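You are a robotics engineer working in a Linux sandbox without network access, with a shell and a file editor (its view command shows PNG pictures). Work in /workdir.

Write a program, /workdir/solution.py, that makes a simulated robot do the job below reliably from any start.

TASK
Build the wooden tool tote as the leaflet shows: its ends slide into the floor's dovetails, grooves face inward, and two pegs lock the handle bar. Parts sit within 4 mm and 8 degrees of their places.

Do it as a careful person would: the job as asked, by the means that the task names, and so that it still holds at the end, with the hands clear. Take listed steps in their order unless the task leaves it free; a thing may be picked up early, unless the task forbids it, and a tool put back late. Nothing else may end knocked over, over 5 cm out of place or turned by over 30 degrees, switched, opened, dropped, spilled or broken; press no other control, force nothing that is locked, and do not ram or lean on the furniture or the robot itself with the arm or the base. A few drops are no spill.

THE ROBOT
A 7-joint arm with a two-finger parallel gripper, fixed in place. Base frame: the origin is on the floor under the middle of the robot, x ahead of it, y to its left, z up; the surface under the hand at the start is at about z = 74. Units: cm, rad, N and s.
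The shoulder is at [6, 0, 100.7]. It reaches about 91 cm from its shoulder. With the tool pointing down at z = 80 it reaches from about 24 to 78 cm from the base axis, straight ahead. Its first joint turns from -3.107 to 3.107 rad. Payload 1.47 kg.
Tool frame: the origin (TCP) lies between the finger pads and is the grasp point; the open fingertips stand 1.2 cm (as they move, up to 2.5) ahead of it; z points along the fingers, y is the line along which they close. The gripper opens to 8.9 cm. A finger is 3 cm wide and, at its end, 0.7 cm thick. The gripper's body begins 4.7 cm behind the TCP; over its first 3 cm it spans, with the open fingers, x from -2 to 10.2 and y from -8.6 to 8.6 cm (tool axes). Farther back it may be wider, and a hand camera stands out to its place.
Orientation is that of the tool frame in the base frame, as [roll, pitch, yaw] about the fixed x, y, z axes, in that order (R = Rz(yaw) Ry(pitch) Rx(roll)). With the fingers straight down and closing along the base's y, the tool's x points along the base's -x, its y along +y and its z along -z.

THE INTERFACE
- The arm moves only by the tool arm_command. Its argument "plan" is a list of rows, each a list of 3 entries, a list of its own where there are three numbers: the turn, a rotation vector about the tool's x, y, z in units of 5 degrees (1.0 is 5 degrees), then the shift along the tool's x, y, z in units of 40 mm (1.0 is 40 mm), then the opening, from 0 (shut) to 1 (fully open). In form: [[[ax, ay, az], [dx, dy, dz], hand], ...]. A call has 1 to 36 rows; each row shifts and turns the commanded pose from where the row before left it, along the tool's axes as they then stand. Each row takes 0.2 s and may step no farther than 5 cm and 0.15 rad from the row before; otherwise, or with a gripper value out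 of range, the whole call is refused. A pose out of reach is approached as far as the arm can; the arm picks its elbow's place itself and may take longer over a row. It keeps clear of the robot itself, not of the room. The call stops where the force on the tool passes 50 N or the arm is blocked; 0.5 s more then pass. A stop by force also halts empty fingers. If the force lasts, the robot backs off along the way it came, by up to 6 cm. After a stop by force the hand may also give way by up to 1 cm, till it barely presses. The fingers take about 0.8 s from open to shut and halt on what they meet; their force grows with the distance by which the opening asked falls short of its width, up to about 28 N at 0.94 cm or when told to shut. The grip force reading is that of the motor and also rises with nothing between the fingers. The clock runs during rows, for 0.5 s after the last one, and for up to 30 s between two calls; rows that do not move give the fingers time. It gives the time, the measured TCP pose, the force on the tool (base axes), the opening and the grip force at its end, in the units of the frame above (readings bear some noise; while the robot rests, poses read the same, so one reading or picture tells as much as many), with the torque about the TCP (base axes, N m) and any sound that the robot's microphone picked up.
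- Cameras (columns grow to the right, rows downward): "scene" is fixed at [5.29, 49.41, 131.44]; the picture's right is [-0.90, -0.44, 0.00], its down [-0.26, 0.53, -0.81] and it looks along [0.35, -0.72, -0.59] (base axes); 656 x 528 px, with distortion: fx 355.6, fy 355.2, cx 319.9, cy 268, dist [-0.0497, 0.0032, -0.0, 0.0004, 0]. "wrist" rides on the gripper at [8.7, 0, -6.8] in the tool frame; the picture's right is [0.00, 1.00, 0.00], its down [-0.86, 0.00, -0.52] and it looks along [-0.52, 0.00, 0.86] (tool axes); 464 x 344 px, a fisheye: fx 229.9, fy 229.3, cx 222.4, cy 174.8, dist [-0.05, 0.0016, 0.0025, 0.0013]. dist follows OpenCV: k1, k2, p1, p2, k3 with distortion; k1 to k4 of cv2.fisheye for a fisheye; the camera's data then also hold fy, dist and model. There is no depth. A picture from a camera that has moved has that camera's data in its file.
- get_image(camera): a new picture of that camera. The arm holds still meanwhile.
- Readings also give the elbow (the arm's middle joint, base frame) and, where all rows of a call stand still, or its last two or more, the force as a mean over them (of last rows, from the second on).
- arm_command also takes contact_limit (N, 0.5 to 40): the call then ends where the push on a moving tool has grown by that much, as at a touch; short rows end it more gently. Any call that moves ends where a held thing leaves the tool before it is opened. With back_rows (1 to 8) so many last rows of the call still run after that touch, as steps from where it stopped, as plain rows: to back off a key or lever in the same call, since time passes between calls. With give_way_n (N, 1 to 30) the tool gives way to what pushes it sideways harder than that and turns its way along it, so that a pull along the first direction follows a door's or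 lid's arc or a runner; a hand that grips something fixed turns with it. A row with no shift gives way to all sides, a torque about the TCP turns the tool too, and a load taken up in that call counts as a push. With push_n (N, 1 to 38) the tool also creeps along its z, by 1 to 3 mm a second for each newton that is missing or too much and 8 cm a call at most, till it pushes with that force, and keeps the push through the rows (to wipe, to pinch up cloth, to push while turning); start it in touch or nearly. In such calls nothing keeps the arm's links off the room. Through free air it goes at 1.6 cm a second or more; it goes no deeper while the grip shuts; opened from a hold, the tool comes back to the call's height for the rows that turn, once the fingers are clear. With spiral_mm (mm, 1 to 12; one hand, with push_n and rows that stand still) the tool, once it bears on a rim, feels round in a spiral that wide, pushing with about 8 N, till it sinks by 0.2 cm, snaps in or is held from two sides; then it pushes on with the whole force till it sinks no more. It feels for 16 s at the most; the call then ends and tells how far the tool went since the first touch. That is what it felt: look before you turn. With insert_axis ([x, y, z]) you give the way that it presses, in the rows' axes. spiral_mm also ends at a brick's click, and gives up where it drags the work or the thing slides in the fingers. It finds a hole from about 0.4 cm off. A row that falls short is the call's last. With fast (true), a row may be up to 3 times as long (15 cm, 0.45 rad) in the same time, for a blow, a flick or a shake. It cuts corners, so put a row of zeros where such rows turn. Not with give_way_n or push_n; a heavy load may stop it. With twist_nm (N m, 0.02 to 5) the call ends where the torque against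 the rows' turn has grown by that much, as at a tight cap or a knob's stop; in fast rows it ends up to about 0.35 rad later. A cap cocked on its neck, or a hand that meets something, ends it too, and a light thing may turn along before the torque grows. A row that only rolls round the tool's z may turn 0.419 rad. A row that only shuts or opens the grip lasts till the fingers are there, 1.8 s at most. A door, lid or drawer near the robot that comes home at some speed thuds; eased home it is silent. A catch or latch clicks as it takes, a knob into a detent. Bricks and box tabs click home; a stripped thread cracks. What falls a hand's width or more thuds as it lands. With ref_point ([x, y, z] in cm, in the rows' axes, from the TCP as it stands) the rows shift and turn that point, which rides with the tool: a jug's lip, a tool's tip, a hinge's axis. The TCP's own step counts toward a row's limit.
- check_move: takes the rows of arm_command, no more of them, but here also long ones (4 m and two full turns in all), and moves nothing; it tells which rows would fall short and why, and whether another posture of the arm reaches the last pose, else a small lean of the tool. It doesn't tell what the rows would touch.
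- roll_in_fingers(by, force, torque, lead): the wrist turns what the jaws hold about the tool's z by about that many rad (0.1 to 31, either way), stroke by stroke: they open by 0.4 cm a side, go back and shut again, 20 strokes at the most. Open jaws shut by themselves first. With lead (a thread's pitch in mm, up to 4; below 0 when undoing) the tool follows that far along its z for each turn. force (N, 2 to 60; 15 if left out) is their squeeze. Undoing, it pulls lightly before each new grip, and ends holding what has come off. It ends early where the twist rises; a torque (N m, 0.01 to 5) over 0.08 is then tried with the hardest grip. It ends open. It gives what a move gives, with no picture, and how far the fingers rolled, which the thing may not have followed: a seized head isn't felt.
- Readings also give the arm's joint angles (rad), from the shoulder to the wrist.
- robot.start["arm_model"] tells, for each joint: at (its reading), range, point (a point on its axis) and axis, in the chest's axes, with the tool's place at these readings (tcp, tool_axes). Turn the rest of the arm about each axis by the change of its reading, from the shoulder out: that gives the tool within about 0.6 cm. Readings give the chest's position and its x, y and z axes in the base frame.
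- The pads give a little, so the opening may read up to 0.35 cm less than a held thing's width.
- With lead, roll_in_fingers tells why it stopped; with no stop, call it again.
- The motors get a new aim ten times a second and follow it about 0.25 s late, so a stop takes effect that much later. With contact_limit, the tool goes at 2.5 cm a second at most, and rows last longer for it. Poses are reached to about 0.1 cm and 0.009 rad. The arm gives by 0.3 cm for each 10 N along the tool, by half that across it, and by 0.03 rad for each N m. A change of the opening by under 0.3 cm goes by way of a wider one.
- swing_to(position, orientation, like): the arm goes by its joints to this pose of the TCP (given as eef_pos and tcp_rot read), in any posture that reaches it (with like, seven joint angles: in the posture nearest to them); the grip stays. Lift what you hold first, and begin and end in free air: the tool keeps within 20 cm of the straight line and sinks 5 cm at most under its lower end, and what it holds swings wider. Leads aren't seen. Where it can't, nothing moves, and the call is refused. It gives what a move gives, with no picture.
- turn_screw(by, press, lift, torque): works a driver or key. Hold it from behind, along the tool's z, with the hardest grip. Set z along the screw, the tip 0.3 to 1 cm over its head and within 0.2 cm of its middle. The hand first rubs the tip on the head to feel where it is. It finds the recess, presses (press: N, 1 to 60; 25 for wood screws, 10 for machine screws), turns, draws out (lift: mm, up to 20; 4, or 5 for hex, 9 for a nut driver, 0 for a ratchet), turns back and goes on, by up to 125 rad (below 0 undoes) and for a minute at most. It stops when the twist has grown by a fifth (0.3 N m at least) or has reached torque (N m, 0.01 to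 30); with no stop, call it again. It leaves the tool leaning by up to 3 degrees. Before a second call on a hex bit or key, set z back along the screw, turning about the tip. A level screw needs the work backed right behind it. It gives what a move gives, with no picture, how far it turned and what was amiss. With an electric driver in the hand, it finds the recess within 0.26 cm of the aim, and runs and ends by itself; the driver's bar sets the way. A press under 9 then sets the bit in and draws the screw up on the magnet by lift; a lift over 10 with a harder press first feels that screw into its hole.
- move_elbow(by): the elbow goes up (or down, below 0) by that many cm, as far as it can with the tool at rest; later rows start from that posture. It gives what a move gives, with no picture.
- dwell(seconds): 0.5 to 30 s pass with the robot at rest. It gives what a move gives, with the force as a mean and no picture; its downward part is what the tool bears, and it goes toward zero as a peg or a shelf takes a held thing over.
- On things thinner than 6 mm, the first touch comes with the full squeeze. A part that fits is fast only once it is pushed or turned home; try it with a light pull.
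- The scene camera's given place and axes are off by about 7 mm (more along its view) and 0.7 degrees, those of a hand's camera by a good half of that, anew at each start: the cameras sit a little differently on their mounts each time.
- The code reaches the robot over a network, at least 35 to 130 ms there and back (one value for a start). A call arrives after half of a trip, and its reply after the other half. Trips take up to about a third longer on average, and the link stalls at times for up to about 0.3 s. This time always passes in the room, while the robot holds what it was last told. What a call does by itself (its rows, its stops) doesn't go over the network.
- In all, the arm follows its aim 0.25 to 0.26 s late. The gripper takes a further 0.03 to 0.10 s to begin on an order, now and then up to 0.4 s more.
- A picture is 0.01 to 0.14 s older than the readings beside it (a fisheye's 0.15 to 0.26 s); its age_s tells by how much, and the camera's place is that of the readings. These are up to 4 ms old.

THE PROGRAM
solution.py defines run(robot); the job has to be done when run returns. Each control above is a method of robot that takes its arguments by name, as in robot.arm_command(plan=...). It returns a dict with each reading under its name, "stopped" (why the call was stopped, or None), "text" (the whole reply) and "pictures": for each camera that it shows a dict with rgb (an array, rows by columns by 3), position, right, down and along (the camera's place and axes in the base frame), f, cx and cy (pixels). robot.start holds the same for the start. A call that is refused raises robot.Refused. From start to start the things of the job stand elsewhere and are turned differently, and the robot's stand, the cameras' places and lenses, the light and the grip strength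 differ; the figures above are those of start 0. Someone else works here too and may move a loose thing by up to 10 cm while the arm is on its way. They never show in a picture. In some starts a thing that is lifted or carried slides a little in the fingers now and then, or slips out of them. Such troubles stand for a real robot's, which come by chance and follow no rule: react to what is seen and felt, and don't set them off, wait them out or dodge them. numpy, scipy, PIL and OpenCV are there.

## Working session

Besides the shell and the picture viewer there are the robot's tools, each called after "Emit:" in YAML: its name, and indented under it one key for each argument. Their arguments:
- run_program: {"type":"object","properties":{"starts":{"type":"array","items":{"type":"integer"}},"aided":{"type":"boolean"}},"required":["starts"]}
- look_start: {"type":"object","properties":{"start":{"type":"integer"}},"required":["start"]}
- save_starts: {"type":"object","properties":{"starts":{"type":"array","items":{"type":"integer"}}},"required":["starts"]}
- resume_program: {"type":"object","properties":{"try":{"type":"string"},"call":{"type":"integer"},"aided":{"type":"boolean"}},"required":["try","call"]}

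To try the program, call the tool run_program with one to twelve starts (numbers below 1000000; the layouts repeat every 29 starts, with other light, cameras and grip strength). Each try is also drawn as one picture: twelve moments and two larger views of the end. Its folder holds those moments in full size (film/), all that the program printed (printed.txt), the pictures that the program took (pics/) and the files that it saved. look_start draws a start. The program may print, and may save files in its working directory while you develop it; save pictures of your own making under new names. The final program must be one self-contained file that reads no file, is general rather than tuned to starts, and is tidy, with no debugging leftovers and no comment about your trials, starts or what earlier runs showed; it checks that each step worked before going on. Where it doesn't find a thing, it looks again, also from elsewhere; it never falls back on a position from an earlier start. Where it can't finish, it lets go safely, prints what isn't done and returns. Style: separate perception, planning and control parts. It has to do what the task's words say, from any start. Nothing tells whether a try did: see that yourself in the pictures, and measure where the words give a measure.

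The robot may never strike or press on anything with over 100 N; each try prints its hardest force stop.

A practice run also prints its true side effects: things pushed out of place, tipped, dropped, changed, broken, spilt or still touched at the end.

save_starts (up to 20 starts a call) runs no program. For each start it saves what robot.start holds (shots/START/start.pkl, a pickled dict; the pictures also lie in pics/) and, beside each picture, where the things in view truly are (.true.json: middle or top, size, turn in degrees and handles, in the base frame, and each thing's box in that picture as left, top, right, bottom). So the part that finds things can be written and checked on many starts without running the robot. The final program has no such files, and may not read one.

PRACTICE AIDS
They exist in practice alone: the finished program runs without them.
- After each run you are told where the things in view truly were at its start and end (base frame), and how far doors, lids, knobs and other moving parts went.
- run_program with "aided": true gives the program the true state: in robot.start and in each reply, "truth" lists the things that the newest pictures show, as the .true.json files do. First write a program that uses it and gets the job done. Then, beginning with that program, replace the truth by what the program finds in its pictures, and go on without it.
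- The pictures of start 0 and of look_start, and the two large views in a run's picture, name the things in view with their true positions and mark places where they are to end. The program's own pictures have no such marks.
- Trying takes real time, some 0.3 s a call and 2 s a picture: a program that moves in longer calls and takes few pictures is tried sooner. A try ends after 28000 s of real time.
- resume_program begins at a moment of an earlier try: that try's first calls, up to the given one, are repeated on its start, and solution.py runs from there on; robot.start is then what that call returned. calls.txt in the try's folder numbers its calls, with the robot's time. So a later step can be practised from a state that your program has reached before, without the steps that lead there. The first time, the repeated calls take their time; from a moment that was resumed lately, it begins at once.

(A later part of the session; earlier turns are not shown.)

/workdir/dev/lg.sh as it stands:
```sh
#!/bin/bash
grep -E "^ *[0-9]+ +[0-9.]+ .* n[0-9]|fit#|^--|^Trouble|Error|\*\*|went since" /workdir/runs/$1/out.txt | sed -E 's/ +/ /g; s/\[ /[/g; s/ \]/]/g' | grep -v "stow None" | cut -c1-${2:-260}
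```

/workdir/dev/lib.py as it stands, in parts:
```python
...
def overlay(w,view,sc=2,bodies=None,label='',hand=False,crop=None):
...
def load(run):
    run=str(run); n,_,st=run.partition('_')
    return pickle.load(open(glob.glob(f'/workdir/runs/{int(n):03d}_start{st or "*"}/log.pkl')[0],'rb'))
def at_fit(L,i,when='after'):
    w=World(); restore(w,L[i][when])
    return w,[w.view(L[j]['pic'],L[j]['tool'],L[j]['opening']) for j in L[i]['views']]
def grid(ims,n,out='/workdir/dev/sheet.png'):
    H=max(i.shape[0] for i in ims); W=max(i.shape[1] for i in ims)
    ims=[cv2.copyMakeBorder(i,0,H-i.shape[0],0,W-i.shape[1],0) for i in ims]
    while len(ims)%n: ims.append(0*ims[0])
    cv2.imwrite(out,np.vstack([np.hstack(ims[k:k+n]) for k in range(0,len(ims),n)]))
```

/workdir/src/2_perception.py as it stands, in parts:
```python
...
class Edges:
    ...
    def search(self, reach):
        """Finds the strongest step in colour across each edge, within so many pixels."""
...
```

Emit:
run_program:
  starts: [0,5,6,7,8,9,10,11]
  aided: true

```text
start 0: the program ran to its end; ended at 810 s after 304 calls; force stops 0; side effects: none; picture: runs/035_start0/film.png
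truly, at the start (base frame, cm): tote end middle [37.5, 20.0, 82.4], turned -90.0 degrees; tote side middle [32.0, -27.0, 78.8], turned -90.0 degrees; oak peg middle [50.5, -25.0, 78.1], turned -90.0 degrees; tote end middle [37.5, 26.8, 82.4], turned 90.0 degrees; tote side middle [38.2, -27.0, 78.8], turned 90.0 degrees; oak peg middle [50.5, -31.0, 78.1], turned -90.0 degrees; tote divider middle [37.5, 33.5, 78.0], turned -90.0 degrees; tote divider middle [53.0, 22.5, 78.0], turned -90.0 degrees; tote divider middle [53.0, 30.0, 78.0], turned -90.0 degrees; oak handle bar middle [56.3, 0.0, 77.4], turned -90.0 degrees; tote floor middle [44.5, 0.0, 76.1], turned -90.0 degrees; tote board middle [44.5, 0.0, 75.8], turned -90.0 degrees
truly, at the end (base frame, cm): tote end middle [44.4, -11.4, 83.4], turned -90.0 degrees; tote side middle [38.8, 0.1, 79.1], turned -90.0 degrees; oak peg middle [44.3, -12.8, 88.2], turned -91.0 degrees; tote end middle [44.4, 11.6, 83.4], turned 90.0 degrees; tote side middle [50.1, 0.1, 79.1], turned 90.0 degrees; oak peg middle [44.5, 12.8, 88.2], turned -89.0 degrees; tote divider middle [44.5, 5.6, 79.8], turned -90.0 degrees; tote divider middle [44.5, -5.5, 79.8], turned -90.0 degrees; tote divider middle [44.5, 0.0, 79.8], turned -90.0 degrees; oak handle bar middle [44.4, 0.0, 87.9], turned -90.0 degrees; tote floor middle [44.5, 0.1, 76.1], turned -90.0 degrees; tote board middle [44.5, 0.0, 75.8], turned -90.0 degrees; tote leaflet middle [73.9, -9.0, 87.3], turned -97.0 degrees
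** search DROP handle bar [29.1 11.6 11.9]
Trouble with the handle bar: it slipped in the fingers.
** search#102 handle bar True mid [29.206 11.603  1.   ] up [-0. -0. -1.] head 0 s0.98 b211  13s
** search DROP first peg [16.   7.  18.8]
Trouble with the first peg: it slipped in the fingers.
** search#137 first peg True mid [16.062  7.023  2.485] up [-0.  0.  1.] head 3 s0.93 b36  12s
** search DROP second peg [2.5 9.5 7.5]
Trouble with the second peg: it slipped in the fingers.
** search#152 second peg True mid [2.497 9.613 2.485] up [-0. -0.  1.] head 0 s0.90 b31  11s
The tote is built.

start 5: the program ran to its end; ended at 864 s after 315 calls; force stops 0; side effects: none; picture: runs/035_start5/film.png
truly, at the start (base frame, cm): tote end middle [15.9, 44.2, 82.4], turned -45.0 degrees; tote side middle [45.3, 7.1, 78.8], turned -45.0 degrees; oak peg middle [56.9, 21.6, 78.1], turned -45.0 degrees; tote end middle [11.1, 49.0, 82.4], turned 135.0 degrees; tote side middle [49.6, 11.5, 78.8], turned 135.0 degrees; oak peg middle [61.2, 17.3, 78.1], turned -45.0 degrees; tote divider middle [6.4, 53.7, 78.0], turned -45.0 degrees; tote divider middle [25.1, 56.9, 78.0], turned -45.0 degrees; tote divider middle [19.8, 62.2, 78.0], turned -45.0 degrees; oak handle bar middle [43.3, 43.3, 77.4], turned -45.0 degrees; tote floor middle [35.0, 35.0, 76.1], turned -45.0 degrees; tote board middle [35.0, 35.0, 75.8], turned -45.0 degrees; tote leaflet middle [48.6, 59.7, 87.3], turned -46.0 degrees
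truly, at the end (base frame, cm): tote end middle [43.2, 26.9, 83.4], turned -45.0 degrees; tote side middle [30.9, 31.0, 79.1], turned -45.0 degrees; oak peg middle [44.0, 26.0, 88.2], turned -45.0 degrees; tote end middle [26.8, 43.1, 83.4], turned 135.0 degrees; tote side middle [38.9, 39.0, 79.1], turned 135.0 degrees; oak peg middle [25.9, 44.1, 88.2], turned -45.0 degrees; tote divider middle [31.1, 38.9, 79.8], turned -45.0 degrees; tote divider middle [38.9, 31.1, 79.8], turned -45.0 degrees; tote divider middle [35.0, 35.0, 79.8], turned -45.0 degrees; oak handle bar middle [35.0, 34.9, 87.9], turned -45.0 degrees; tote floor middle [35.0, 35.0, 76.1], turned -45.0 degrees; tote board middle [35.0, 35.0, 75.8], turned -45.0 degrees; tote leaflet middle [48.6, 59.7, 87.3], turned -46.0 degrees
** search DROP first end [-6.1 -6.8 12.3]
Trouble with the first end: it does not go in.
** search#33 first end True mid [11.561 -8.714  8.213] up [-0.002  0.275  0.961] head 0 s0.97 b288  9s
** search DROP first side [27.   3.5 11.1]
Trouble with the first side: it slipped in the fingers.
** search#60 first side True mid [27.111  3.539  3.6  ] up [-0. -0.  1.] head -180 s0.96 b207  12s
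** search DROP handle bar [17.2 11.7  4.8]
Trouble with the handle bar: it slipped in the fingers.
** search#122 handle bar True mid [17.447 11.875  1.661] up [ 0.049 -0.204  0.978] head 179 s0.98 b294  14s
The tote is built.

start 6: the program ran to its end; ended at 1557 s after 426 calls; force stops 0; side effects: none; picture: runs/035_start6/film.png
truly, at the start (base frame, cm): tote end middle [37.5, 20.0, 82.4], turned -90.0 degrees; tote side middle [32.0, -27.0, 78.8], turned -90.0 degrees; oak peg middle [50.5, -25.0, 78.1], turned -90.0 degrees; tote end middle [37.5, 26.8, 82.4], turned 90.0 degrees; tote side middle [38.2, -27.0, 78.8], turned 90.0 degrees; oak peg middle [50.5, -31.0, 78.1], turned -90.0 degrees; tote divider middle [37.5, 33.5, 78.0], turned -90.0 degrees; tote divider middle [53.0, 22.5, 78.0], turned -90.0 degrees; tote divider middle [53.0, 30.0, 78.0], turned -90.0 degrees; oak handle bar middle [56.3, 0.0, 77.4], turned -90.0 degrees; tote floor middle [44.5, 0.0, 76.1], turned -90.0 degrees; tote leaflet middle [71.2, 5.9, 87.3], turned -91.0 degrees; tote board middle [44.5, 0.0, 75.8], turned -90.0 degrees
truly, at the end (base frame, cm): tote end middle [44.7, -11.5, 83.4], turned -90.0 degrees; tote side middle [38.9, -0.1, 79.1], turned -89.0 degrees; oak peg middle [50.6, -25.0, 78.1], turned -90.0 degrees; tote end middle [44.4, 11.5, 83.4], turned 90.0 degrees; tote side middle [50.2, -0.1, 79.1], turned 91.0 degrees; oak peg middle [50.6, -31.0, 78.1], turned -90.0 degrees; tote divider middle [44.5, 5.4, 79.8], turned -89.0 degrees; tote divider middle [44.6, -5.6, 79.8], turned -90.0 degrees; tote divider middle [44.6, -0.1, 79.8], turned -90.0 degrees; oak handle bar middle [51.1, -29.2, 81.6], turned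 -91.0 degrees
s
** search#245 handle bar False mid [29.294  6.615  6.388] up [-0.004  0.004 -1.   ] head -1 s0.73 b233  32s
** search#246 first peg False mid [25.035  6.113  2.94 ] up [0.015 0.01  1.   ] head 0 s0.30 b-115  32s
** search#247 second peg False mid [25.035  6.113  2.94 ] up [0.015 0.01  1.   ] head 0 s0.30 b-115  33s
Trouble with the handle bar: it is not to be found.
** search#252 handle bar False mid [29.303  6.667  6.347] up [-0.002  0.058  0.998] head -1 s0.80 b120  11s
** search#253 first peg False mid [24.879  6.007  2.722] up [-0.012 -0.036  0.999] head 3 s0.41 b-26  11s
** search#254 second peg False mid [24.894  5.953  2.836] up [-0.016 -0.059  0.998] head 3 s0.30 b-37  11s
** search#259 handle bar False mid [29.345  6.661  6.388] up [-0.003 -0.045 -0.999] head -1 s0.76 b167  20s
** search#260 first peg False mid [24.956  6.037  3.017] up [ 0.011 -0.032  0.999] head 3 s0.41 b-43  21s
** search#261 second peg False mid [24.891  5.995  3.03 ] up [-0.009 -0.054  0.998] head 3 s0.38 b-40  21s
** search#266 handle bar False mid [29.327  6.621  6.389] up [-0.002  0.003 -1.   ] head -1 s0.73 b216  34s
** search#267 first peg False mid [24.998  6.059  2.952] up [ 0.013 -0.017  1.   ] head 3 s0.34 b-100  33s
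** search#268 second peg False mid [25.02   5.997  2.917] up [-0.009  0.052  0.999] head -178 s0.33 b-115  33s
Trouble with the handle bar: it is not to be found.
** search#273 handle bar False mid [30.475  6.713  5.441] up [-0.042  0.997 -0.065] head -1 s0.84 b138  12s
** search#274 first peg False mid [24.988  6.056  3.075] up [ 0.004 -0.014  1.   ] head 3 s0.40 b-27  11s
** search#275 second peg False mid [24.937  6.03   3.071] up [-0.02  -0.028  0.999] head 2 s0.44 b-24  11s
** search#280 handle bar False mid [29.336  6.612  6.447] up [-0.    -0.007 -1.   ] head -1 s0.69 b53  19s
** search#281 first peg False mid [24.914  6.024  2.998] up [-0.015 -0.033  0.999] head 3 s0.44 b-32  23s
** search#282 second peg False mid [24.914  6.024  2.998] up [-0.015 -0.033  0.999] head 3 s0.44 b-32  25s
** search#287 handle bar False mid [29.313  6.617  6.371] up [-0.003  0.012 -1.   ] head -1 s0.73 b227  38s
** search#288 first peg False mid [24.961  5.996  2.961] up [-0.005 -0.052  0.999] head 3 s0.33 b-111  37s
** search#289 second peg False mid [25.002  6.007  2.947] up [ 0.002 -0.052  0.999] head 1 s0.33 b-122  39s
Trouble with the handle bar: it is not to be found.
Giving up: the handle bar is not in its place.
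Not done: handle bar, first peg, second peg.

start 7: the program ran to its end; ended at 874 s after 343 calls; force stops 0; side effects: none; picture: runs/035_start7/film.png
truly, at the start (base frame, cm): tote end middle [19.4, 47.7, 82.4], turned -45.0 degrees; tote side middle [48.8, 10.6, 78.8], turned -45.0 degrees; oak peg middle [60.5, 25.1, 78.1], turned -45.0 degrees; tote end middle [14.6, 52.5, 82.4], turned 135.0 degrees; tote side middle [53.2, 15.0, 78.8], turned 135.0 degrees; oak peg middle [64.7, 20.9, 78.1], turned -45.0 degrees; tote divider middle [9.9, 57.3, 78.0], turned -45.0 degrees; tote divider middle [28.6, 60.5, 78.0], turned -45.0 degrees; tote divider middle [23.3, 65.8, 78.0], turned -45.0 degrees; oak handle bar middle [46.9, 46.9, 77.4], turned -45.0 degrees; tote floor middle [38.5, 38.5, 76.1], turned -45.0 degrees; tote board middle [38.5, 38.5, 75.8], turned -45.0 degrees
truly, at the end (base frame, cm): tote end middle [46.8, 30.5, 83.4], turned -45.0 degrees; tote side middle [34.6, 34.6, 79.1], turned -45.0 degrees; oak peg middle [47.7, 29.7, 88.2], turned -45.0 degrees; tote end middle [30.4, 46.7, 83.4], turned 135.0 degrees; tote side middle [42.5, 42.7, 79.1], turned 135.0 degrees; oak peg middle [29.5, 47.6, 88.2], turned -44.0 degrees; tote divider middle [34.6, 42.5, 79.8], turned -45.0 degrees; tote divider middle [42.5, 34.8, 79.8], turned -45.0 degrees; tote divider middle [38.5, 38.7, 79.8], turned -45.0 degrees; oak handle bar middle [38.6, 38.6, 87.9], turned -44.0 degrees; tote floor middle [38.6, 38.6, 76.1], turned -45.0 degrees; tote board middle [38.5, 38.5, 75.8], turned -45.0 degrees; tote leaflet middle [54.9, 66.1, 87.3], turned -34.0 degrees
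** search DROP first end [ 8.7 -7.6 11.3]
Trouble with the first end: it is not where it should be.
** search#50 first end True mid [ 11.59  -10.121   8.018] up [-0.     0.211  0.977] head 0 s0.92 b238  9s
** search DROP second divider [-16.    6.9  15.2]
Trouble with the second divider: it slipped in the fingers.
** search#116 second divider True mid [-16.028   6.91    2.835] up [-0. -0. -1.] head 0 s0.97 b151  9s
** search DROP handle bar [15.9 11.7  4.8]
Trouble with the handle bar: it slipped in the fingers.
** search#139 handle bar True mid [15.907 11.789  1.742] up [-0.051  0.22   0.974] head 0 s0.98 b304  14s
The tote is built.

start 8: the program ran to its end; ended at 997 s after 356 calls; force stops 0; side effects: none; picture: runs/035_start8/film.png
truly, at the start (base frame, cm): tote end middle [37.5, 30.0, 82.4], turned -90.0 degrees; tote side middle [32.0, -17.0, 78.8], turned -90.0 degrees; oak peg middle [50.5, -15.0, 78.1], turned -90.0 degrees; tote end middle [37.5, 36.8, 82.4], turned 90.0 degrees; tote side middle [38.2, -17.0, 78.8], turned 90.0 degrees; oak peg middle [50.5, -21.0, 78.1], turned -90.0 degrees; tote divider middle [37.5, 43.5, 78.0], turned -90.0 degrees; tote divider middle [53.0, 32.5, 78.0], turned -90.0 degrees; tote divider middle [53.0, 40.0, 78.0], turned -90.0 degrees; oak handle bar middle [56.3, 10.0, 77.4], turned -90.0 degrees; tote floor middle [44.5, 10.0, 76.1], turned -90.0 degrees; tote board middle [44.5, 10.0, 75.8], turned -90.0 degrees; tote leaflet middle [75.1, 4.2, 87.3], turned -90.0 degrees
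truly, at the end (base frame, cm): tote end middle [44.3, -1.5, 83.4], turned -90.0 degrees; tote side middle [38.7, 10.1, 79.1], turned -90.0 degrees; oak peg middle [44.4, -2.8, 88.2], turned -90.0 degrees; tote end middle [44.4, 21.6, 83.4], turned 90.0 degrees; tote side middle [50.0, 10.1, 79.1], turned 90.0 degrees; oak peg middle [44.4, 22.8, 88.2], turned -89.0 degrees; tote divider middle [44.5, 15.6, 79.8], turned -90.0 degrees; tote divider middle [44.4, 4.6, 79.8], turned -90.0 degrees; tote divider middle [44.5, 10.1, 79.8], turned -90.0 degrees; oak handle bar middle [44.4, 10.0, 87.9], turned -90.0 degrees; tote floor middle [44.5, 10.0, 76.1], turned -90.0 degrees; tote board middle [44.5, 10.0, 75.8], turned -90.0 degrees; tote leaflet middle [75.1, 4.2, 87.3], turned -90.0 degrees
** search DROP first end [ 8.6 -7.7 11.3]
** search DROP second side [-0.2 -5.5 15.7]
Trouble with the second side: it slipped in the fingers.
** search#79 second side True mid [-0.05 -5.63  4.  ] up [-0.  0.  1.] head 0 s0.96 b207  12s
** search DROP handle bar [20.3 11.6  4.7]
Trouble with the handle bar: it slipped in the fingers.
** search#118 handle bar True mid [20.332 11.842  1.54 ] up [ 0.035 -0.199  0.979] head 180 s0.97 b304  13s
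Trouble with the first peg: it slipped in the fingers.
** search#159 first peg True mid [16.139  7.1    2.485] up [0. 0. 1.] head 180 s0.91 b34  11s
Trouble with the second peg: it slipped in the fingers.
** search#174 second peg True mid [-17.038   4.16    0.58 ] up [-1. -0. -0.] head 130 s0.93 b54  11s
The tote is built.

start 9: the program ran to its end; ended at 861 s after 331 calls; force stops 0; side effects: none; picture: runs/035_start9/film.png
truly, at the start (base frame, cm): tote end middle [15.9, 51.3, 82.4], turned -45.0 degrees; tote side middle [45.3, 14.1, 78.8], turned -45.0 degrees; oak peg middle [56.9, 28.6, 78.1], turned -45.0 degrees; tote end middle [11.1, 56.1, 82.4], turned 135.0 degrees; tote side middle [49.6, 18.5, 78.8], turned 135.0 degrees; oak peg middle [61.2, 24.4, 78.1], turned -45.0 degrees; tote divider middle [6.4, 60.8, 78.0], turned -45.0 degrees; tote divider middle [25.1, 64.0, 78.0], turned -45.0 degrees; tote divider middle [19.8, 69.3, 78.0], turned -45.0 degrees; oak handle bar middle [43.3, 50.4, 77.4], turned -45.0 degrees
truly, at the end (base frame, cm): tote end middle [43.2, 34.0, 83.4], turned -45.0 degrees; tote side middle [31.0, 38.2, 79.1], turned -45.0 degrees; oak peg middle [44.2, 33.1, 88.2], turned -45.0 degrees; tote end middle [26.8, 50.3, 83.4], turned 135.0 degrees; tote side middle [39.0, 46.2, 79.1], turned 135.0 degrees; oak peg middle [25.8, 51.2, 88.2], turned -45.0 degrees; tote divider middle [31.2, 46.1, 79.8], turned -45.0 degrees; tote divider middle [38.9, 38.3, 79.8], turned -45.0 degrees; tote divider middle [35.0, 42.2, 79.8], turned -45.0 degrees; oak handle bar middle [35.0, 42.1, 87.9], turned -45.0 degrees; tote floor middle [35.0, 42.1, 76.1], turned -45.0 degrees; tote board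 middle [35.0, 42.1, 75.8], turned -45.0 degrees; tote leaflet middle [48.8, 68.1, 87.3], turned -45.0 degrees
** search DROP first end [ 6.1 -7.  12.4]
Trouble with the first end: it does not go in.
** search#39 first end True mid [11.628 -7.599  8.592] up [-0.003  0.376  0.926] head -0 s0.93 b242  9s
** search DROP second divider [-30.1   8.5   8.4]
Trouble with the second divider: it slipped in the fingers.
** search#101 second divider True mid [-30.067   8.595   2.835] up [-0. -0. -1.] head 0 s0.98 b93  6s
** search DROP handle bar [23.  11.5  4.7]
Trouble with the handle bar: it slipped in the fingers.
** search#124 handle bar False mid [23.035 11.763  1.456] up [ 0.044 -0.194  0.98 ] head -180 s0.91 b219  14s
** search#129 handle bar True mid [23.096 11.559  1.596] up [-0.044  0.006  0.999] head 0 s0.97 b430  25s
The tote is built.

start 10: the program ran to its end; ended at 916 s after 344 calls; force stops 0; side effects: none; picture: runs/035_start10/film.png
truly, at the start (base frame, cm): tote end middle [23.0, 51.3, 82.4], turned -45.0 degrees; tote side middle [52.3, 14.1, 78.8], turned -45.0 degrees; oak peg middle [64.0, 28.6, 78.1], turned -45.0 degrees; tote end middle [18.2, 56.1, 82.4], turned 135.0 degrees; tote side middle [56.7, 18.5, 78.8], turned 135.0 degrees; oak peg middle [68.2, 24.4, 78.1], turned -45.0 degrees; tote divider middle [13.4, 60.8, 78.0], turned -45.0 degrees; tote divider middle [32.2, 64.0, 78.0], turned -45.0 degrees; tote divider middle [26.9, 69.3, 78.0], turned -45.0 degrees; oak handle bar middle [50.4, 50.4, 77.4], turned -45.0 degrees; tote floor middle [42.1, 42.1, 76.1], turned -45.0 degrees; tote board middle [42.1, 42.1, 75.8], turned -45.0 degrees
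truly, at the end (base frame, cm): tote end middle [50.2, 34.0, 83.4], turned -45.0 degrees; tote side middle [38.0, 38.2, 79.1], turned -45.0 degrees; oak peg middle [64.0, 28.6, 78.1], turned -45.0 degrees; tote end middle [33.9, 50.3, 83.4], turned 135.0 degrees; tote side middle [46.1, 46.2, 79.1], turned 135.0 degrees; oak peg middle [68.3, 24.5, 78.1], turned -45.0 degrees; tote divider middle [38.2, 46.1, 79.8], turned -45.0 degrees; tote divider middle [45.8, 38.2, 79.8], turned -45.0 degrees; tote divider middle [42.0, 42.2, 79.8], turned -45.0 degrees; oak handle bar middle [69.6, 29.9, 76.2], turned -62.0 degrees; tote floor middle [42.1, 42.1, 76.1], turned -45.0 degrees; tote board middle [42.1, 42.1, 75.8], turned -45.0 degrees; tote leaflet middle [64.4, 61.1, 87.3], turned -37.0 degrees
** search DROP first side [ 5.9  9.5 11. ]
Trouble with the first side: it slipped in the fingers.
** search#47 first side True mid [6.033 8.099 3.6  ] up [ 0. -0.  1.] head 174 s0.96 b230  13s
** search DROP second divider [-16.1   7.3  11.3]
Trouble with the second divider: it slipped in the fingers.
** search#90 second divider True mid [-16.048   7.345   2.835] up [-0. -0. -1.] head 180 s0.98 b148  9s
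** search DROP handle bar [29.1  7.1 12.6]
Trouble with the handle bar: it slipped in the fingers.
** search#113 handle bar True mid [28.536 12.124  1.   ] up [0. 0. 1.] head -13 s0.98 b311  13s
** search#119 handle bar True mid [28.38  11.677  1.   ] up [-0. -0. -1.] head -15 s0.97 b224  10s
** search#126 handle bar True mid [28.022 10.83   1.   ] up [-0.  0.  1.] head 164 s0.97 b179  13s
** search#132 handle bar True mid [28.056 10.874  1.   ] up [-0. -0. -1.] head -17 s0.95 b117  8s
** search#138 handle bar True mid [28.082 10.936  1.   ] up [-0. -0. -1.] head -17 s0.97 b125  9s
** search#145 handle bar True mid [28.099 10.947  1.   ] up [0. 0. 1.] head -17 s0.95 b171  12s
** search#152 handle bar True mid [28.07 10.97  1.  ] up [-0. -0. -1.] head -17 s0.96 b200  12s
** search#158 handle bar True mid [28.104 10.953  1.   ] up [-0. -0. -1.] head -17 s0.96 b122  9s
** search#165 handle bar True mid [28.041 10.896  1.   ] up [ 0. -0. -1.] head -17 s0.96 b203  12s
** search#172 handle bar True mid [28.062 10.888  1.   ] up [ 0. -0. -1.] head -17 s0.96 b184  11s
Giving up: the handle bar is not in its place.
Not done: handle bar, first peg, second peg.

start 11: the program ran to its end; ended at 899 s after 349 calls; force stops 0; side effects: none; picture: runs/035_start11/film.png
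truly, at the start (base frame, cm): tote end middle [8.8, 51.3, 82.4], turned -45.0 degrees; tote side middle [38.2, 14.1, 78.8], turned -45.0 degrees; oak peg middle [49.9, 28.6, 78.1], turned -45.0 degrees; tote end middle [4.0, 56.1, 82.4], turned 135.0 degrees; tote side middle [42.6, 18.5, 78.8], turned 135.0 degrees; oak peg middle [54.1, 24.4, 78.1], turned -45.0 degrees; tote divider middle [-0.7, 60.8, 78.0], turned -45.0 degrees; tote divider middle [18.0, 64.0, 78.0], turned -45.0 degrees; tote divider middle [12.7, 69.3, 78.0], turned -45.0 degrees; oak handle bar middle [36.3, 50.4, 77.4], turned -45.0 degrees; tote floor middle [27.9, 42.1, 76.1], turned -45.0 degrees; tote board middle [27.9, 42.1, 75.8], turned -45.0 degrees
truly, at the end (base frame, cm): tote end middle [36.1, 34.0, 83.4], turned -45.0 degrees; tote side middle [23.9, 38.1, 79.1], turned -44.0 degrees; oak peg middle [37.0, 33.0, 88.2], turned -45.0 degrees; tote end middle [19.7, 50.1, 83.4], turned 135.0 degrees; tote side middle [31.9, 46.1, 79.1], turned 136.0 degrees; oak peg middle [18.7, 51.1, 88.2], turned -43.0 degrees; tote divider middle [24.0, 45.9, 79.8], turned -45.0 degrees; tote divider middle [31.9, 38.2, 79.8], turned -45.0 degrees; tote divider middle [27.9, 42.1, 79.8], turned -45.0 degrees; oak handle bar middle [27.8, 42.1, 87.9], turned -45.0 degrees; tote floor middle [27.9, 42.1, 76.1], turned -45.0 degrees; tote board middle [27.9, 42.1, 75.8], turned -45.0 degrees; tote leaflet middle [50.3, 60.3, 87.3], turned -49.0 degrees
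** search DROP second end [-13.   -9.6  11.4]
Trouble with the second end: it does not go in.
** search#52 second end True mid [-20.025  -6.865   7.25 ] up [0. 0. 1.] head -180 s0.94 b219  9s
** search DROP second side [ 6.  -9.3 13.8]
Trouble with the second side: it slipped in the fingers.
** search#83 second side True mid [ 6.156 -9.28   3.6  ] up [-0.  0.  1.] head -0 s0.98 b215  13s
** search DROP second peg [21.3  9.4  7.6]
Trouble with the second peg: it slipped in the fingers.
** search#175 second peg True mid [21.154  9.399  2.802] up [-0.001  0.004  1.   ] head 0 s0.93 b34  11s
The tote is built.
```

```bash
cd /workdir; dev/lg.sh 035_start6 200 | sed -n '/DROP handle/,$p' | grep -v "hover<look_from" | head -24; echo; dev/lg.sh 035_start10 200 | sed -n '/DROP handle/,$p' | grep -v -E "hover<look_from|exact None|back_off" | head -40
```

```text
** search DROP handle bar [29.3 6. 12.8]
181 513.1 _att<carry n8 at [32.3 6.01 14.71] e[0.17 0.04 -0.07 | -6 -3 -4] F [-1. -1.2 -0.4] M [-0.02 -0.02 -0.02] w 2.70 
182 514.3 _att<carry n1 at [32.3 6.01 14.7] e[0.17 0.04 -0.08 | -6 -3 -4] F [-0.1 0.4 0.6] M [-0.03 -0.01 0.01] w 0.00 
Trouble with the handle bar: it slipped in the fingers.
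184 521.0 _att<hover n30 at [37.09 3.93 22.97] e[0.09 -0.02 -0.03 | 4 -0 -2] F [-0.5 -0.4 -0.6] M [-0.03 0.01 0.02] w 0.00 
187 524.0 _att<hover n11 at [25.99 -1.07 22.95] e[-0.01 -0.02 -0.05 | -1 -5 0] F [-0.4 -0.1 -0.2] M [0. 0.01 0.02] w 0.00 
190 527.0 _att<hover n11 at [14.98 3.93 22.94] e[-0.02 -0.02 -0.06 | 3 -1 -1] F [-0.3 -0.6 1.] M [0.01 0.05 0.] w 0.00 
 fit#104 take_stock kit[-0.02 -0.03 -0.04 | 0 0 2] floor s0.84 fit s0.80 LOW first peg 0.35 -27 LOW second peg 0.35 -22
 ** refit handle bar [1.56 -0.03 -0.53 | -35 -94 5] s0.96 b351 2.3s
** search#105 handle bar False mid [29.293 6.657 6.26] up [-0.008 -0.076 -0.997] head -1 s0.85 b211 13s
** search#106 first peg False mid [24.988 6.036 3.031] up [0.012 -0.019 1.] head 4 s0.43 b-24 12s
** search#107 second peg False mid [24.988 6.036 3.031] up [0.012 -0.019 1.] head 4 s0.43 b-24 12s
193 561.3 _att<hover n14 at [-23.96 -8.01 27.04] e[0.04 -0.01 0.04 | -3 0 -0] F [0.4 0.2 -0.1] M [-0. 0. -0.01] w 0.00 
196 563.9 _att<hover n9 at [0.07 -7.92 27.04] e[0.07 0.08 0.04 | -3 2 -1] F [-0.7 0.5 -1.] M [-0.01 -0.04 -0.] w 0.00 
199 566.5 _att<hover n9 at [24.15 -8. 27.04] e[0.15 -0.00 0.04 | -3 2 -1] F [-0.1 0.6 0.] M [0. -0. 0.01] w 0.00 
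 fit#111 take_stock kit[-0.01 0.02 -0.03 | 0 -0 -1] floor s0.89 fit s0.83
 ** refit handle bar [2.18 -0.10 0.00 | -3 -0 -4] s0.95 b465 4.1s
** search#112 handle bar False mid [29.339 6.675 6.353] up [-0.006 -0.067 -0.998] head -1 s0.76 b155 24s
** search#113 first peg False mid [24.886 6.076 2.999] up [-0.014 -0.007 1.] head 5 s0.41 b-36 23s
** search#114 second peg False mid [24.917 6.072 2.998] up [-0.003 -0.011 1.] head 5 s0.44 b-34 22s
202 599.2 _att<hover n10 at [11.91 -2.09 20.98] e[-0.09 -0.03 -0.02 | -0 0 2] F [-0.6 -0.2 0.7] M [0. 0.01 0.] w 0.00 
205 602.0 _att<hover n10 at [25.95 7.04 21.04] e[-0.05 0.09 0.04 | 2 3 -4] F [-0.4 -1.1 0.2] M [-0.03 0.01 0.03] w 0.00 
208 604.7 _att<hover n10 at [40.1 -2.03 21.06] e[0.10 0.02 0.06 | 1 -1 5] F [-1.1 0.1 0.1] M [0.05 -0.02 -0.01] w 0.00 
 fit#118 take_stock kit[0.00 -0.01 -0.00 | 0 0 -0] floor s0.92 fit s0.82

** search DROP handle bar [29.1 7.1 12.6]
197 533.2 _att<carry n8 at [32.15 7.04 14.77] e[0.15 0.04 0.06 | -3 -1 -3] F [-0.4 -0.4 0.2] M [-0.01 -0.04 -0.] w 2.71 
198 534.3 _att<carry n1 at [32.15 7.04 14.76] e[0.15 0.04 0.05 | -3 -1 -3] F [0.2 0.1 -0.5] M [-0.06 -0.01 -0.01] w 0.00 
Trouble with the handle bar: it slipped in the fingers.
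200 540.8 _att<hover n30 at [36.97 3.87 23.03] e[-0.03 -0.13 0.03 | -5 -7 -64] F [0.6 -0.4 0.5] M [-0.01 -0.02 -0.] w 0.00 {'out of reach, approached as far as the arm can': 'row 28 (row 28: the arm i
203 544.0 _att<hover n12 at [25.97 -0.92 23.1] e[-0.03 0.08 0.10 | -1 2 -4] F [0.3 1.1 -0.2] M [0.01 -0.01 -0.03] w 0.00 
206 546.9 _att<hover n11 at [15.03 4.04 22.97] e[0.03 0.04 -0.03 | 3 0 -8] F [-0.1 -0.1 0.3] M [0.01 0.01 -0.] w 0.00 
 fit#112 take_stock kit[0.01 0.05 -0.02 | -0 0 1] floor s0.93 fit s0.93
** search#113 handle bar True mid [28.536 12.124 1.] up [0. 0. 1.] head -13 s0.98 b311 13s
209 571.9 _att<hover n22 at [32.62 13.58 6.92] e[0.09 -0.03 -0.04 | -4 -2 -4] F [0.2 0.8 0.] M [0.01 -0.01 0.01] w 0.00 
 fit#115 inspect kit[0.03 0.00 -0.02 | -0 0 -1] handle bar [28.56 0.31 -1.20 | 0 -0 -230] s0.98 b136 floor s0.85 fit s0.94
211 576.4 _att<push n14 at [31.68 14.84 3.12] e[-0.16 0.03 -0.07 | -3 -2 -4] F [0.4 0.6 -0.7] M [0.01 -0.02 0.02] w 0.00 co=3 
212 578.7 _att<push n9 at [29.57 13.71 3.13] e[-0.10 0.16 -0.06 | -3 -2 -3] F [0.1 1.1 -0.4] M [-0.01 -0.01 0.] w 0.00 co=6 
214 581.7 _att<push n6 at [30.33 14.08 6.16] e[-0.07 0.11 -0.03 | -3 -2 -3] F [0.4 1.3 0.2] M [-0. 0.03 -0.02] w 0.00 
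217 584.8 _att<hover n12 at [26. -0.83 22.95] e[-0.00 0.17 -0.05 | 3 5 2] F [-0.4 0.1 -0.4] M [-0.01 0.04 0.04] w 0.00 
220 587.6 _att<hover n11 at [14.99 3.99 22.85] e[-0.01 -0.01 -0.15 | -1 -5 6] F [0.9 -0.6 -0.9] M [-0.01 0.05 0.] w 0.00 
 fit#118 take_stock kit[-0.03 0.01 -0.03 | -0 0 1] first peg [0.11 -0.14 0.00 | -0 -0 1] s0.77 b10 second peg [0.02 0.22 0.00 | -0 -0 9] s0.85 b14 floor s0.87 fit s0.93
** search#119 handle bar True mid [28.38 11.677 1.] up [-0. -0. -1.] head -15 s0.97 b224 10s
223 610.0 _att<hover n22 at [31.15 13.99 6.23] e[0.15 0.04 -0.12 | -1 4 -1] F [0.6 -0.9 -0.3] M [-0.01 -0. 0.01] w 0.00 
 fit#121 inspect kit[-0.04 -0.03 -0.01 | -0 -0 -1] handle bar [28.39 -0.09 -1.20 |3117 -394 0] s0.98 b135 floor s0.86 fit s0.93
225 613.2 _att<push n7 at [30.77 13.89 4.38] e[-0.21 -0.10 0.03 | -1 4 -1] F [0. -0.1 0.6] M [0.01 0. -0.] w 0.00 co=3 
226 615.5 _att<push n9 at [28.72 12.62 4.46] e[-0.11 -0.08 0.11 | -0 2 -1] F [-0.1 -0.1 0.5] M [0.01 0.02 0.02] w 0.00 co=6 
228 618.7 _att<push n7 at [29.44 13.02 7.44] e[-0.11 -0.11 0.09 | 0 2 -2] F [0.1 0.4 -1.] M [0.01 0.01 -0.] w 0.00 
230 622.3 _att<hover n13 at [36.67 3.65 22.91] e[-0.33 -0.35 -0.09 | 5 -3 -5] F [0.8 0. -1.4] M [-0. 0.03 -0.01] w 0.00 
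233 625.2 _att<hover n11 at [26.14 -0.92 23.13] e[0.14 0.08 0.13 | 1 2 5] F [-0.1 -0.1 0.2] M [0.03 0.01 -0.02] w 0.00 
236 628.1 _att<hover n11 at [15. 4.13 23.1] e[-0.00 0.13 0.10 | -4 4 1] F [-0.2 -0.8 -0.3] M [-0.03 0.01 -0.01] w 0.00 
 fit#125 take_stock kit[0.05 0.02 -0.01 | 0 0 0] floor s0.92 fit s0.93
** search#126 handle bar True mid [28.022 10.83 1.] up [-0. 0. 1.] head 164 s0.97 b179 13s
239 652.6 _att<hover n19 at [16.16 10.77 6.74] e[-0.06 -0.06 -0.06 | -4 1 -3] F [0.4 0.1 0.5] M [0.02 0.02 0.01] w 0.00 
 fit#128 inspect kit[0.03 -0.03 0.05 | 0 -0 1] handle bar [28.04 -0.96 -1.20 | -0 0 2857] s0.92 b159 floor s0.61 fit s0.94
241 657.1 _att<push n14 at [16.32 10.9 2.94] e[0.12 0.06 0.14 | -4 1 -3] F [-0.1 -0.5 -0.1] M [0.01 -0.04 -0.] w 0.00 co=3 
242 659.5 _att<push n9 at [18.76 10.9 2.88] e[0.04 0.07 0.09 | -4 1 -4] F [-1. -0.1 0.4] M [0.02 0.02 0.02] w 0.00 co=6 
244 662.4 _att<push n6 at [17.93 10.94 6.09] e[0.04 0.11 0.29 | -3 1 -3] F [0.8 -0.4 -0.4] M [-0.01 0.01 -0.01] w 0.00 
247 665.5 _att<hover n12 at [26.05 -0.86 23.09] e[0.05 0.14 0.09 | -1 5 3] F [-0. -0.4 -0.1] M [0.02 -0.04 -0.01] w 0.00 
250 668.4 _att<hover n11 at [15.1 4.05 23.07] e[0.10 0.05 0.07 | -0 -6 -3] F [-0.6 0.1 0.1] M [0.01 -0.01 -0.] w 0.00 
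 fit#131 take_stock kit[-0.03 0.02 -0.02 | -0 0 -1] first peg [0.10 -0.07 -0.00 | -0 0 1] s0.81 b12 second peg [-0.02 0.20 -0.00 | -0 0 15] s0.87 b15 floor s0.90 fit s0.94
 ** refit handle bar [0.01 -0.05 0.00 | -46 2 1] s0.97 b171 1.6s
** search#132 handle bar True mid [28.056 10.874 1.] up [-0. -0. -1.] head -17 s0.95 b117 8s
253 686.8 _att<hover n19 at [16.26 10.96 6.74] e[-0.19 0.09 -0.05 | 4 2 0] F [0.8 0.8 -0.1] M [-0.01 0.01 0.01] w 0.00 
 fit#134 inspect kit[-0.01 -0.03 0.03 | 0 -0 0] handle bar [28.07 -0.91 -1.20 |-3109 453 -0] s0.91 b152 floor s0.68 fit s0.96
```

```bash
cd /workdir/dev; python3 - <<'E'
from lib import *
import re
ims=[]
for run in ('35_6','35_10'):
    L=load(run); txt=open(glob.glob('/workdir/runs/035_start%s/out.txt'%run.split('_')[1])[0]).read()
    i=int(re.search(r'search#(\d+) handle bar',txt).group(1)); w,V=at_fit(L,i); w.missing.discard(w.parts['handle bar'])
    for v in V: ims.append(overlay(w,v,1.3,[w.parts['handle bar']],label=run))
grid(ims,3)
E
```

```text
(no output)
```

View /workdir/dev/sheet.png

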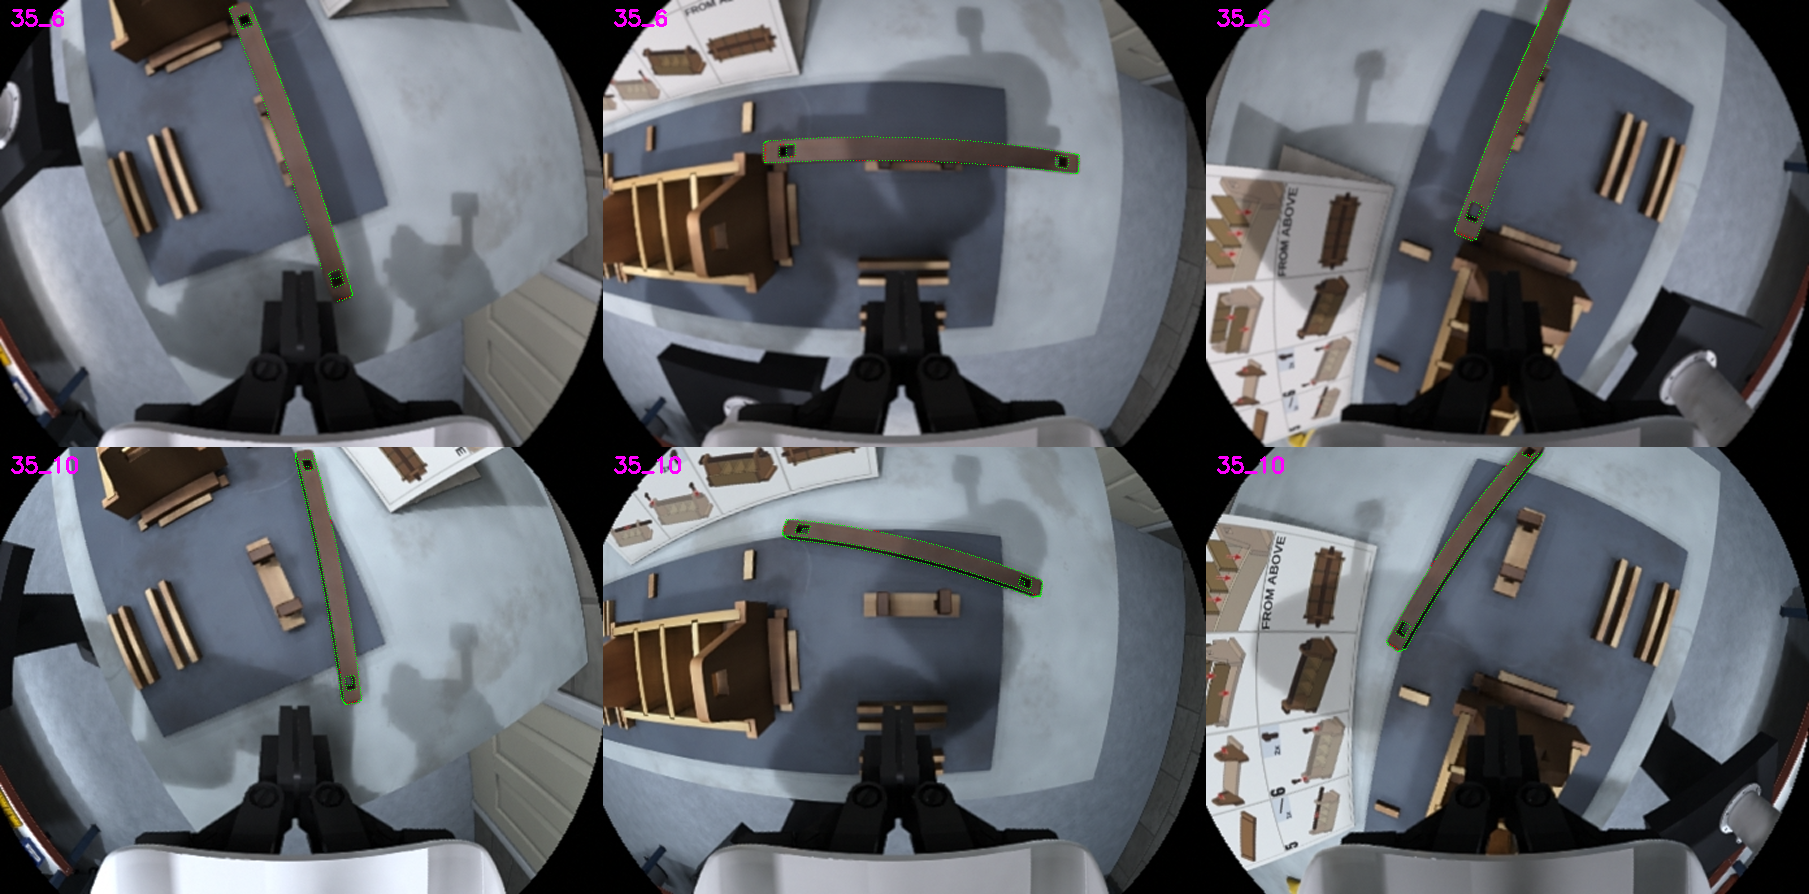

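```bash
cd /workdir; ls; wc -l src/*.py; cat dev/mk.sh; cp -r src dev/src_035; ls dev | head -100
```

```text
dev
pics
runs
shots
solution.py
src
start0
   217 src/0_geometry.py
   123 src/1_kit.py
   573 src/2_perception.py
   135 src/3_control.py
   480 src/4_planning.py
   555 src/5_job.py
  2083 total
#!/bin/bash
cd /workdir
if [ "$1" = final ]; then cat src/[0-9]*.py > solution.py; else cat src/[0-9]*.py dev/debug.py $@ > solution.py; fi
python3 -m pyflakes solution.py 2>/dev/null; python3 -c "import ast;ast.parse(open('solution.py').read())"
5_job_v3.py
base.py
cal0.py
cal1.pkl
cal1.py
debug.py
dims.pkl
dims.py
drops.py
e1.py
e2.py
e22.py
e22b.py
e23.py
e27.py
e28.py
e30.py
ed.py
exp1.py
exp2.py
exp3.py
fall.py
fall_eval.py
fall_plot.py
fall_plot2.py
falls.pkl
falls_res.pkl
geo.py
layouts.py
layouts.txt
lg.sh
lib.py
mk.sh
rect.py
s3a.pkl
s3b.pkl
scenes0.png
scenes1.png
scenes2.png
sheet.png
sheet.py
show.py
src_019
src_020
src_021
src_023
src_026
src_027
src_029
src_030
src_035
src_v2
t_alias.py
t_barstat.py
t_bias.py
t_cal.py
t_clear.py
t_cmp.py
t_coarse.py
t_drag.py
t_e.py
t_err.py
t_film.py
t_final.py
t_fit.py
t_flat.py
t_hand.py
t_hand2.py
t_hold.py
t_holds.py
t_holds2.py
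t_leaf.py
t_lean.py
t_len.py
t_margin.py
t_miss.py
t_mock.py
t_peg.py
t_pegfit.py
t_plan.py
t_reach.py
t_rec.py
t_rec2.py
t_resrch.py
t_resrch2.py
t_roll.py
t_roll2.py
t_routes.py
t_search.py
t_slid.py
t_slid2.py
t_slid3.py
t_slid4.py
t_tell.py
t_tell2.py
t_tell3.py
t_tell4.py
t_tell5.py
t_v.py
t_w.py
```

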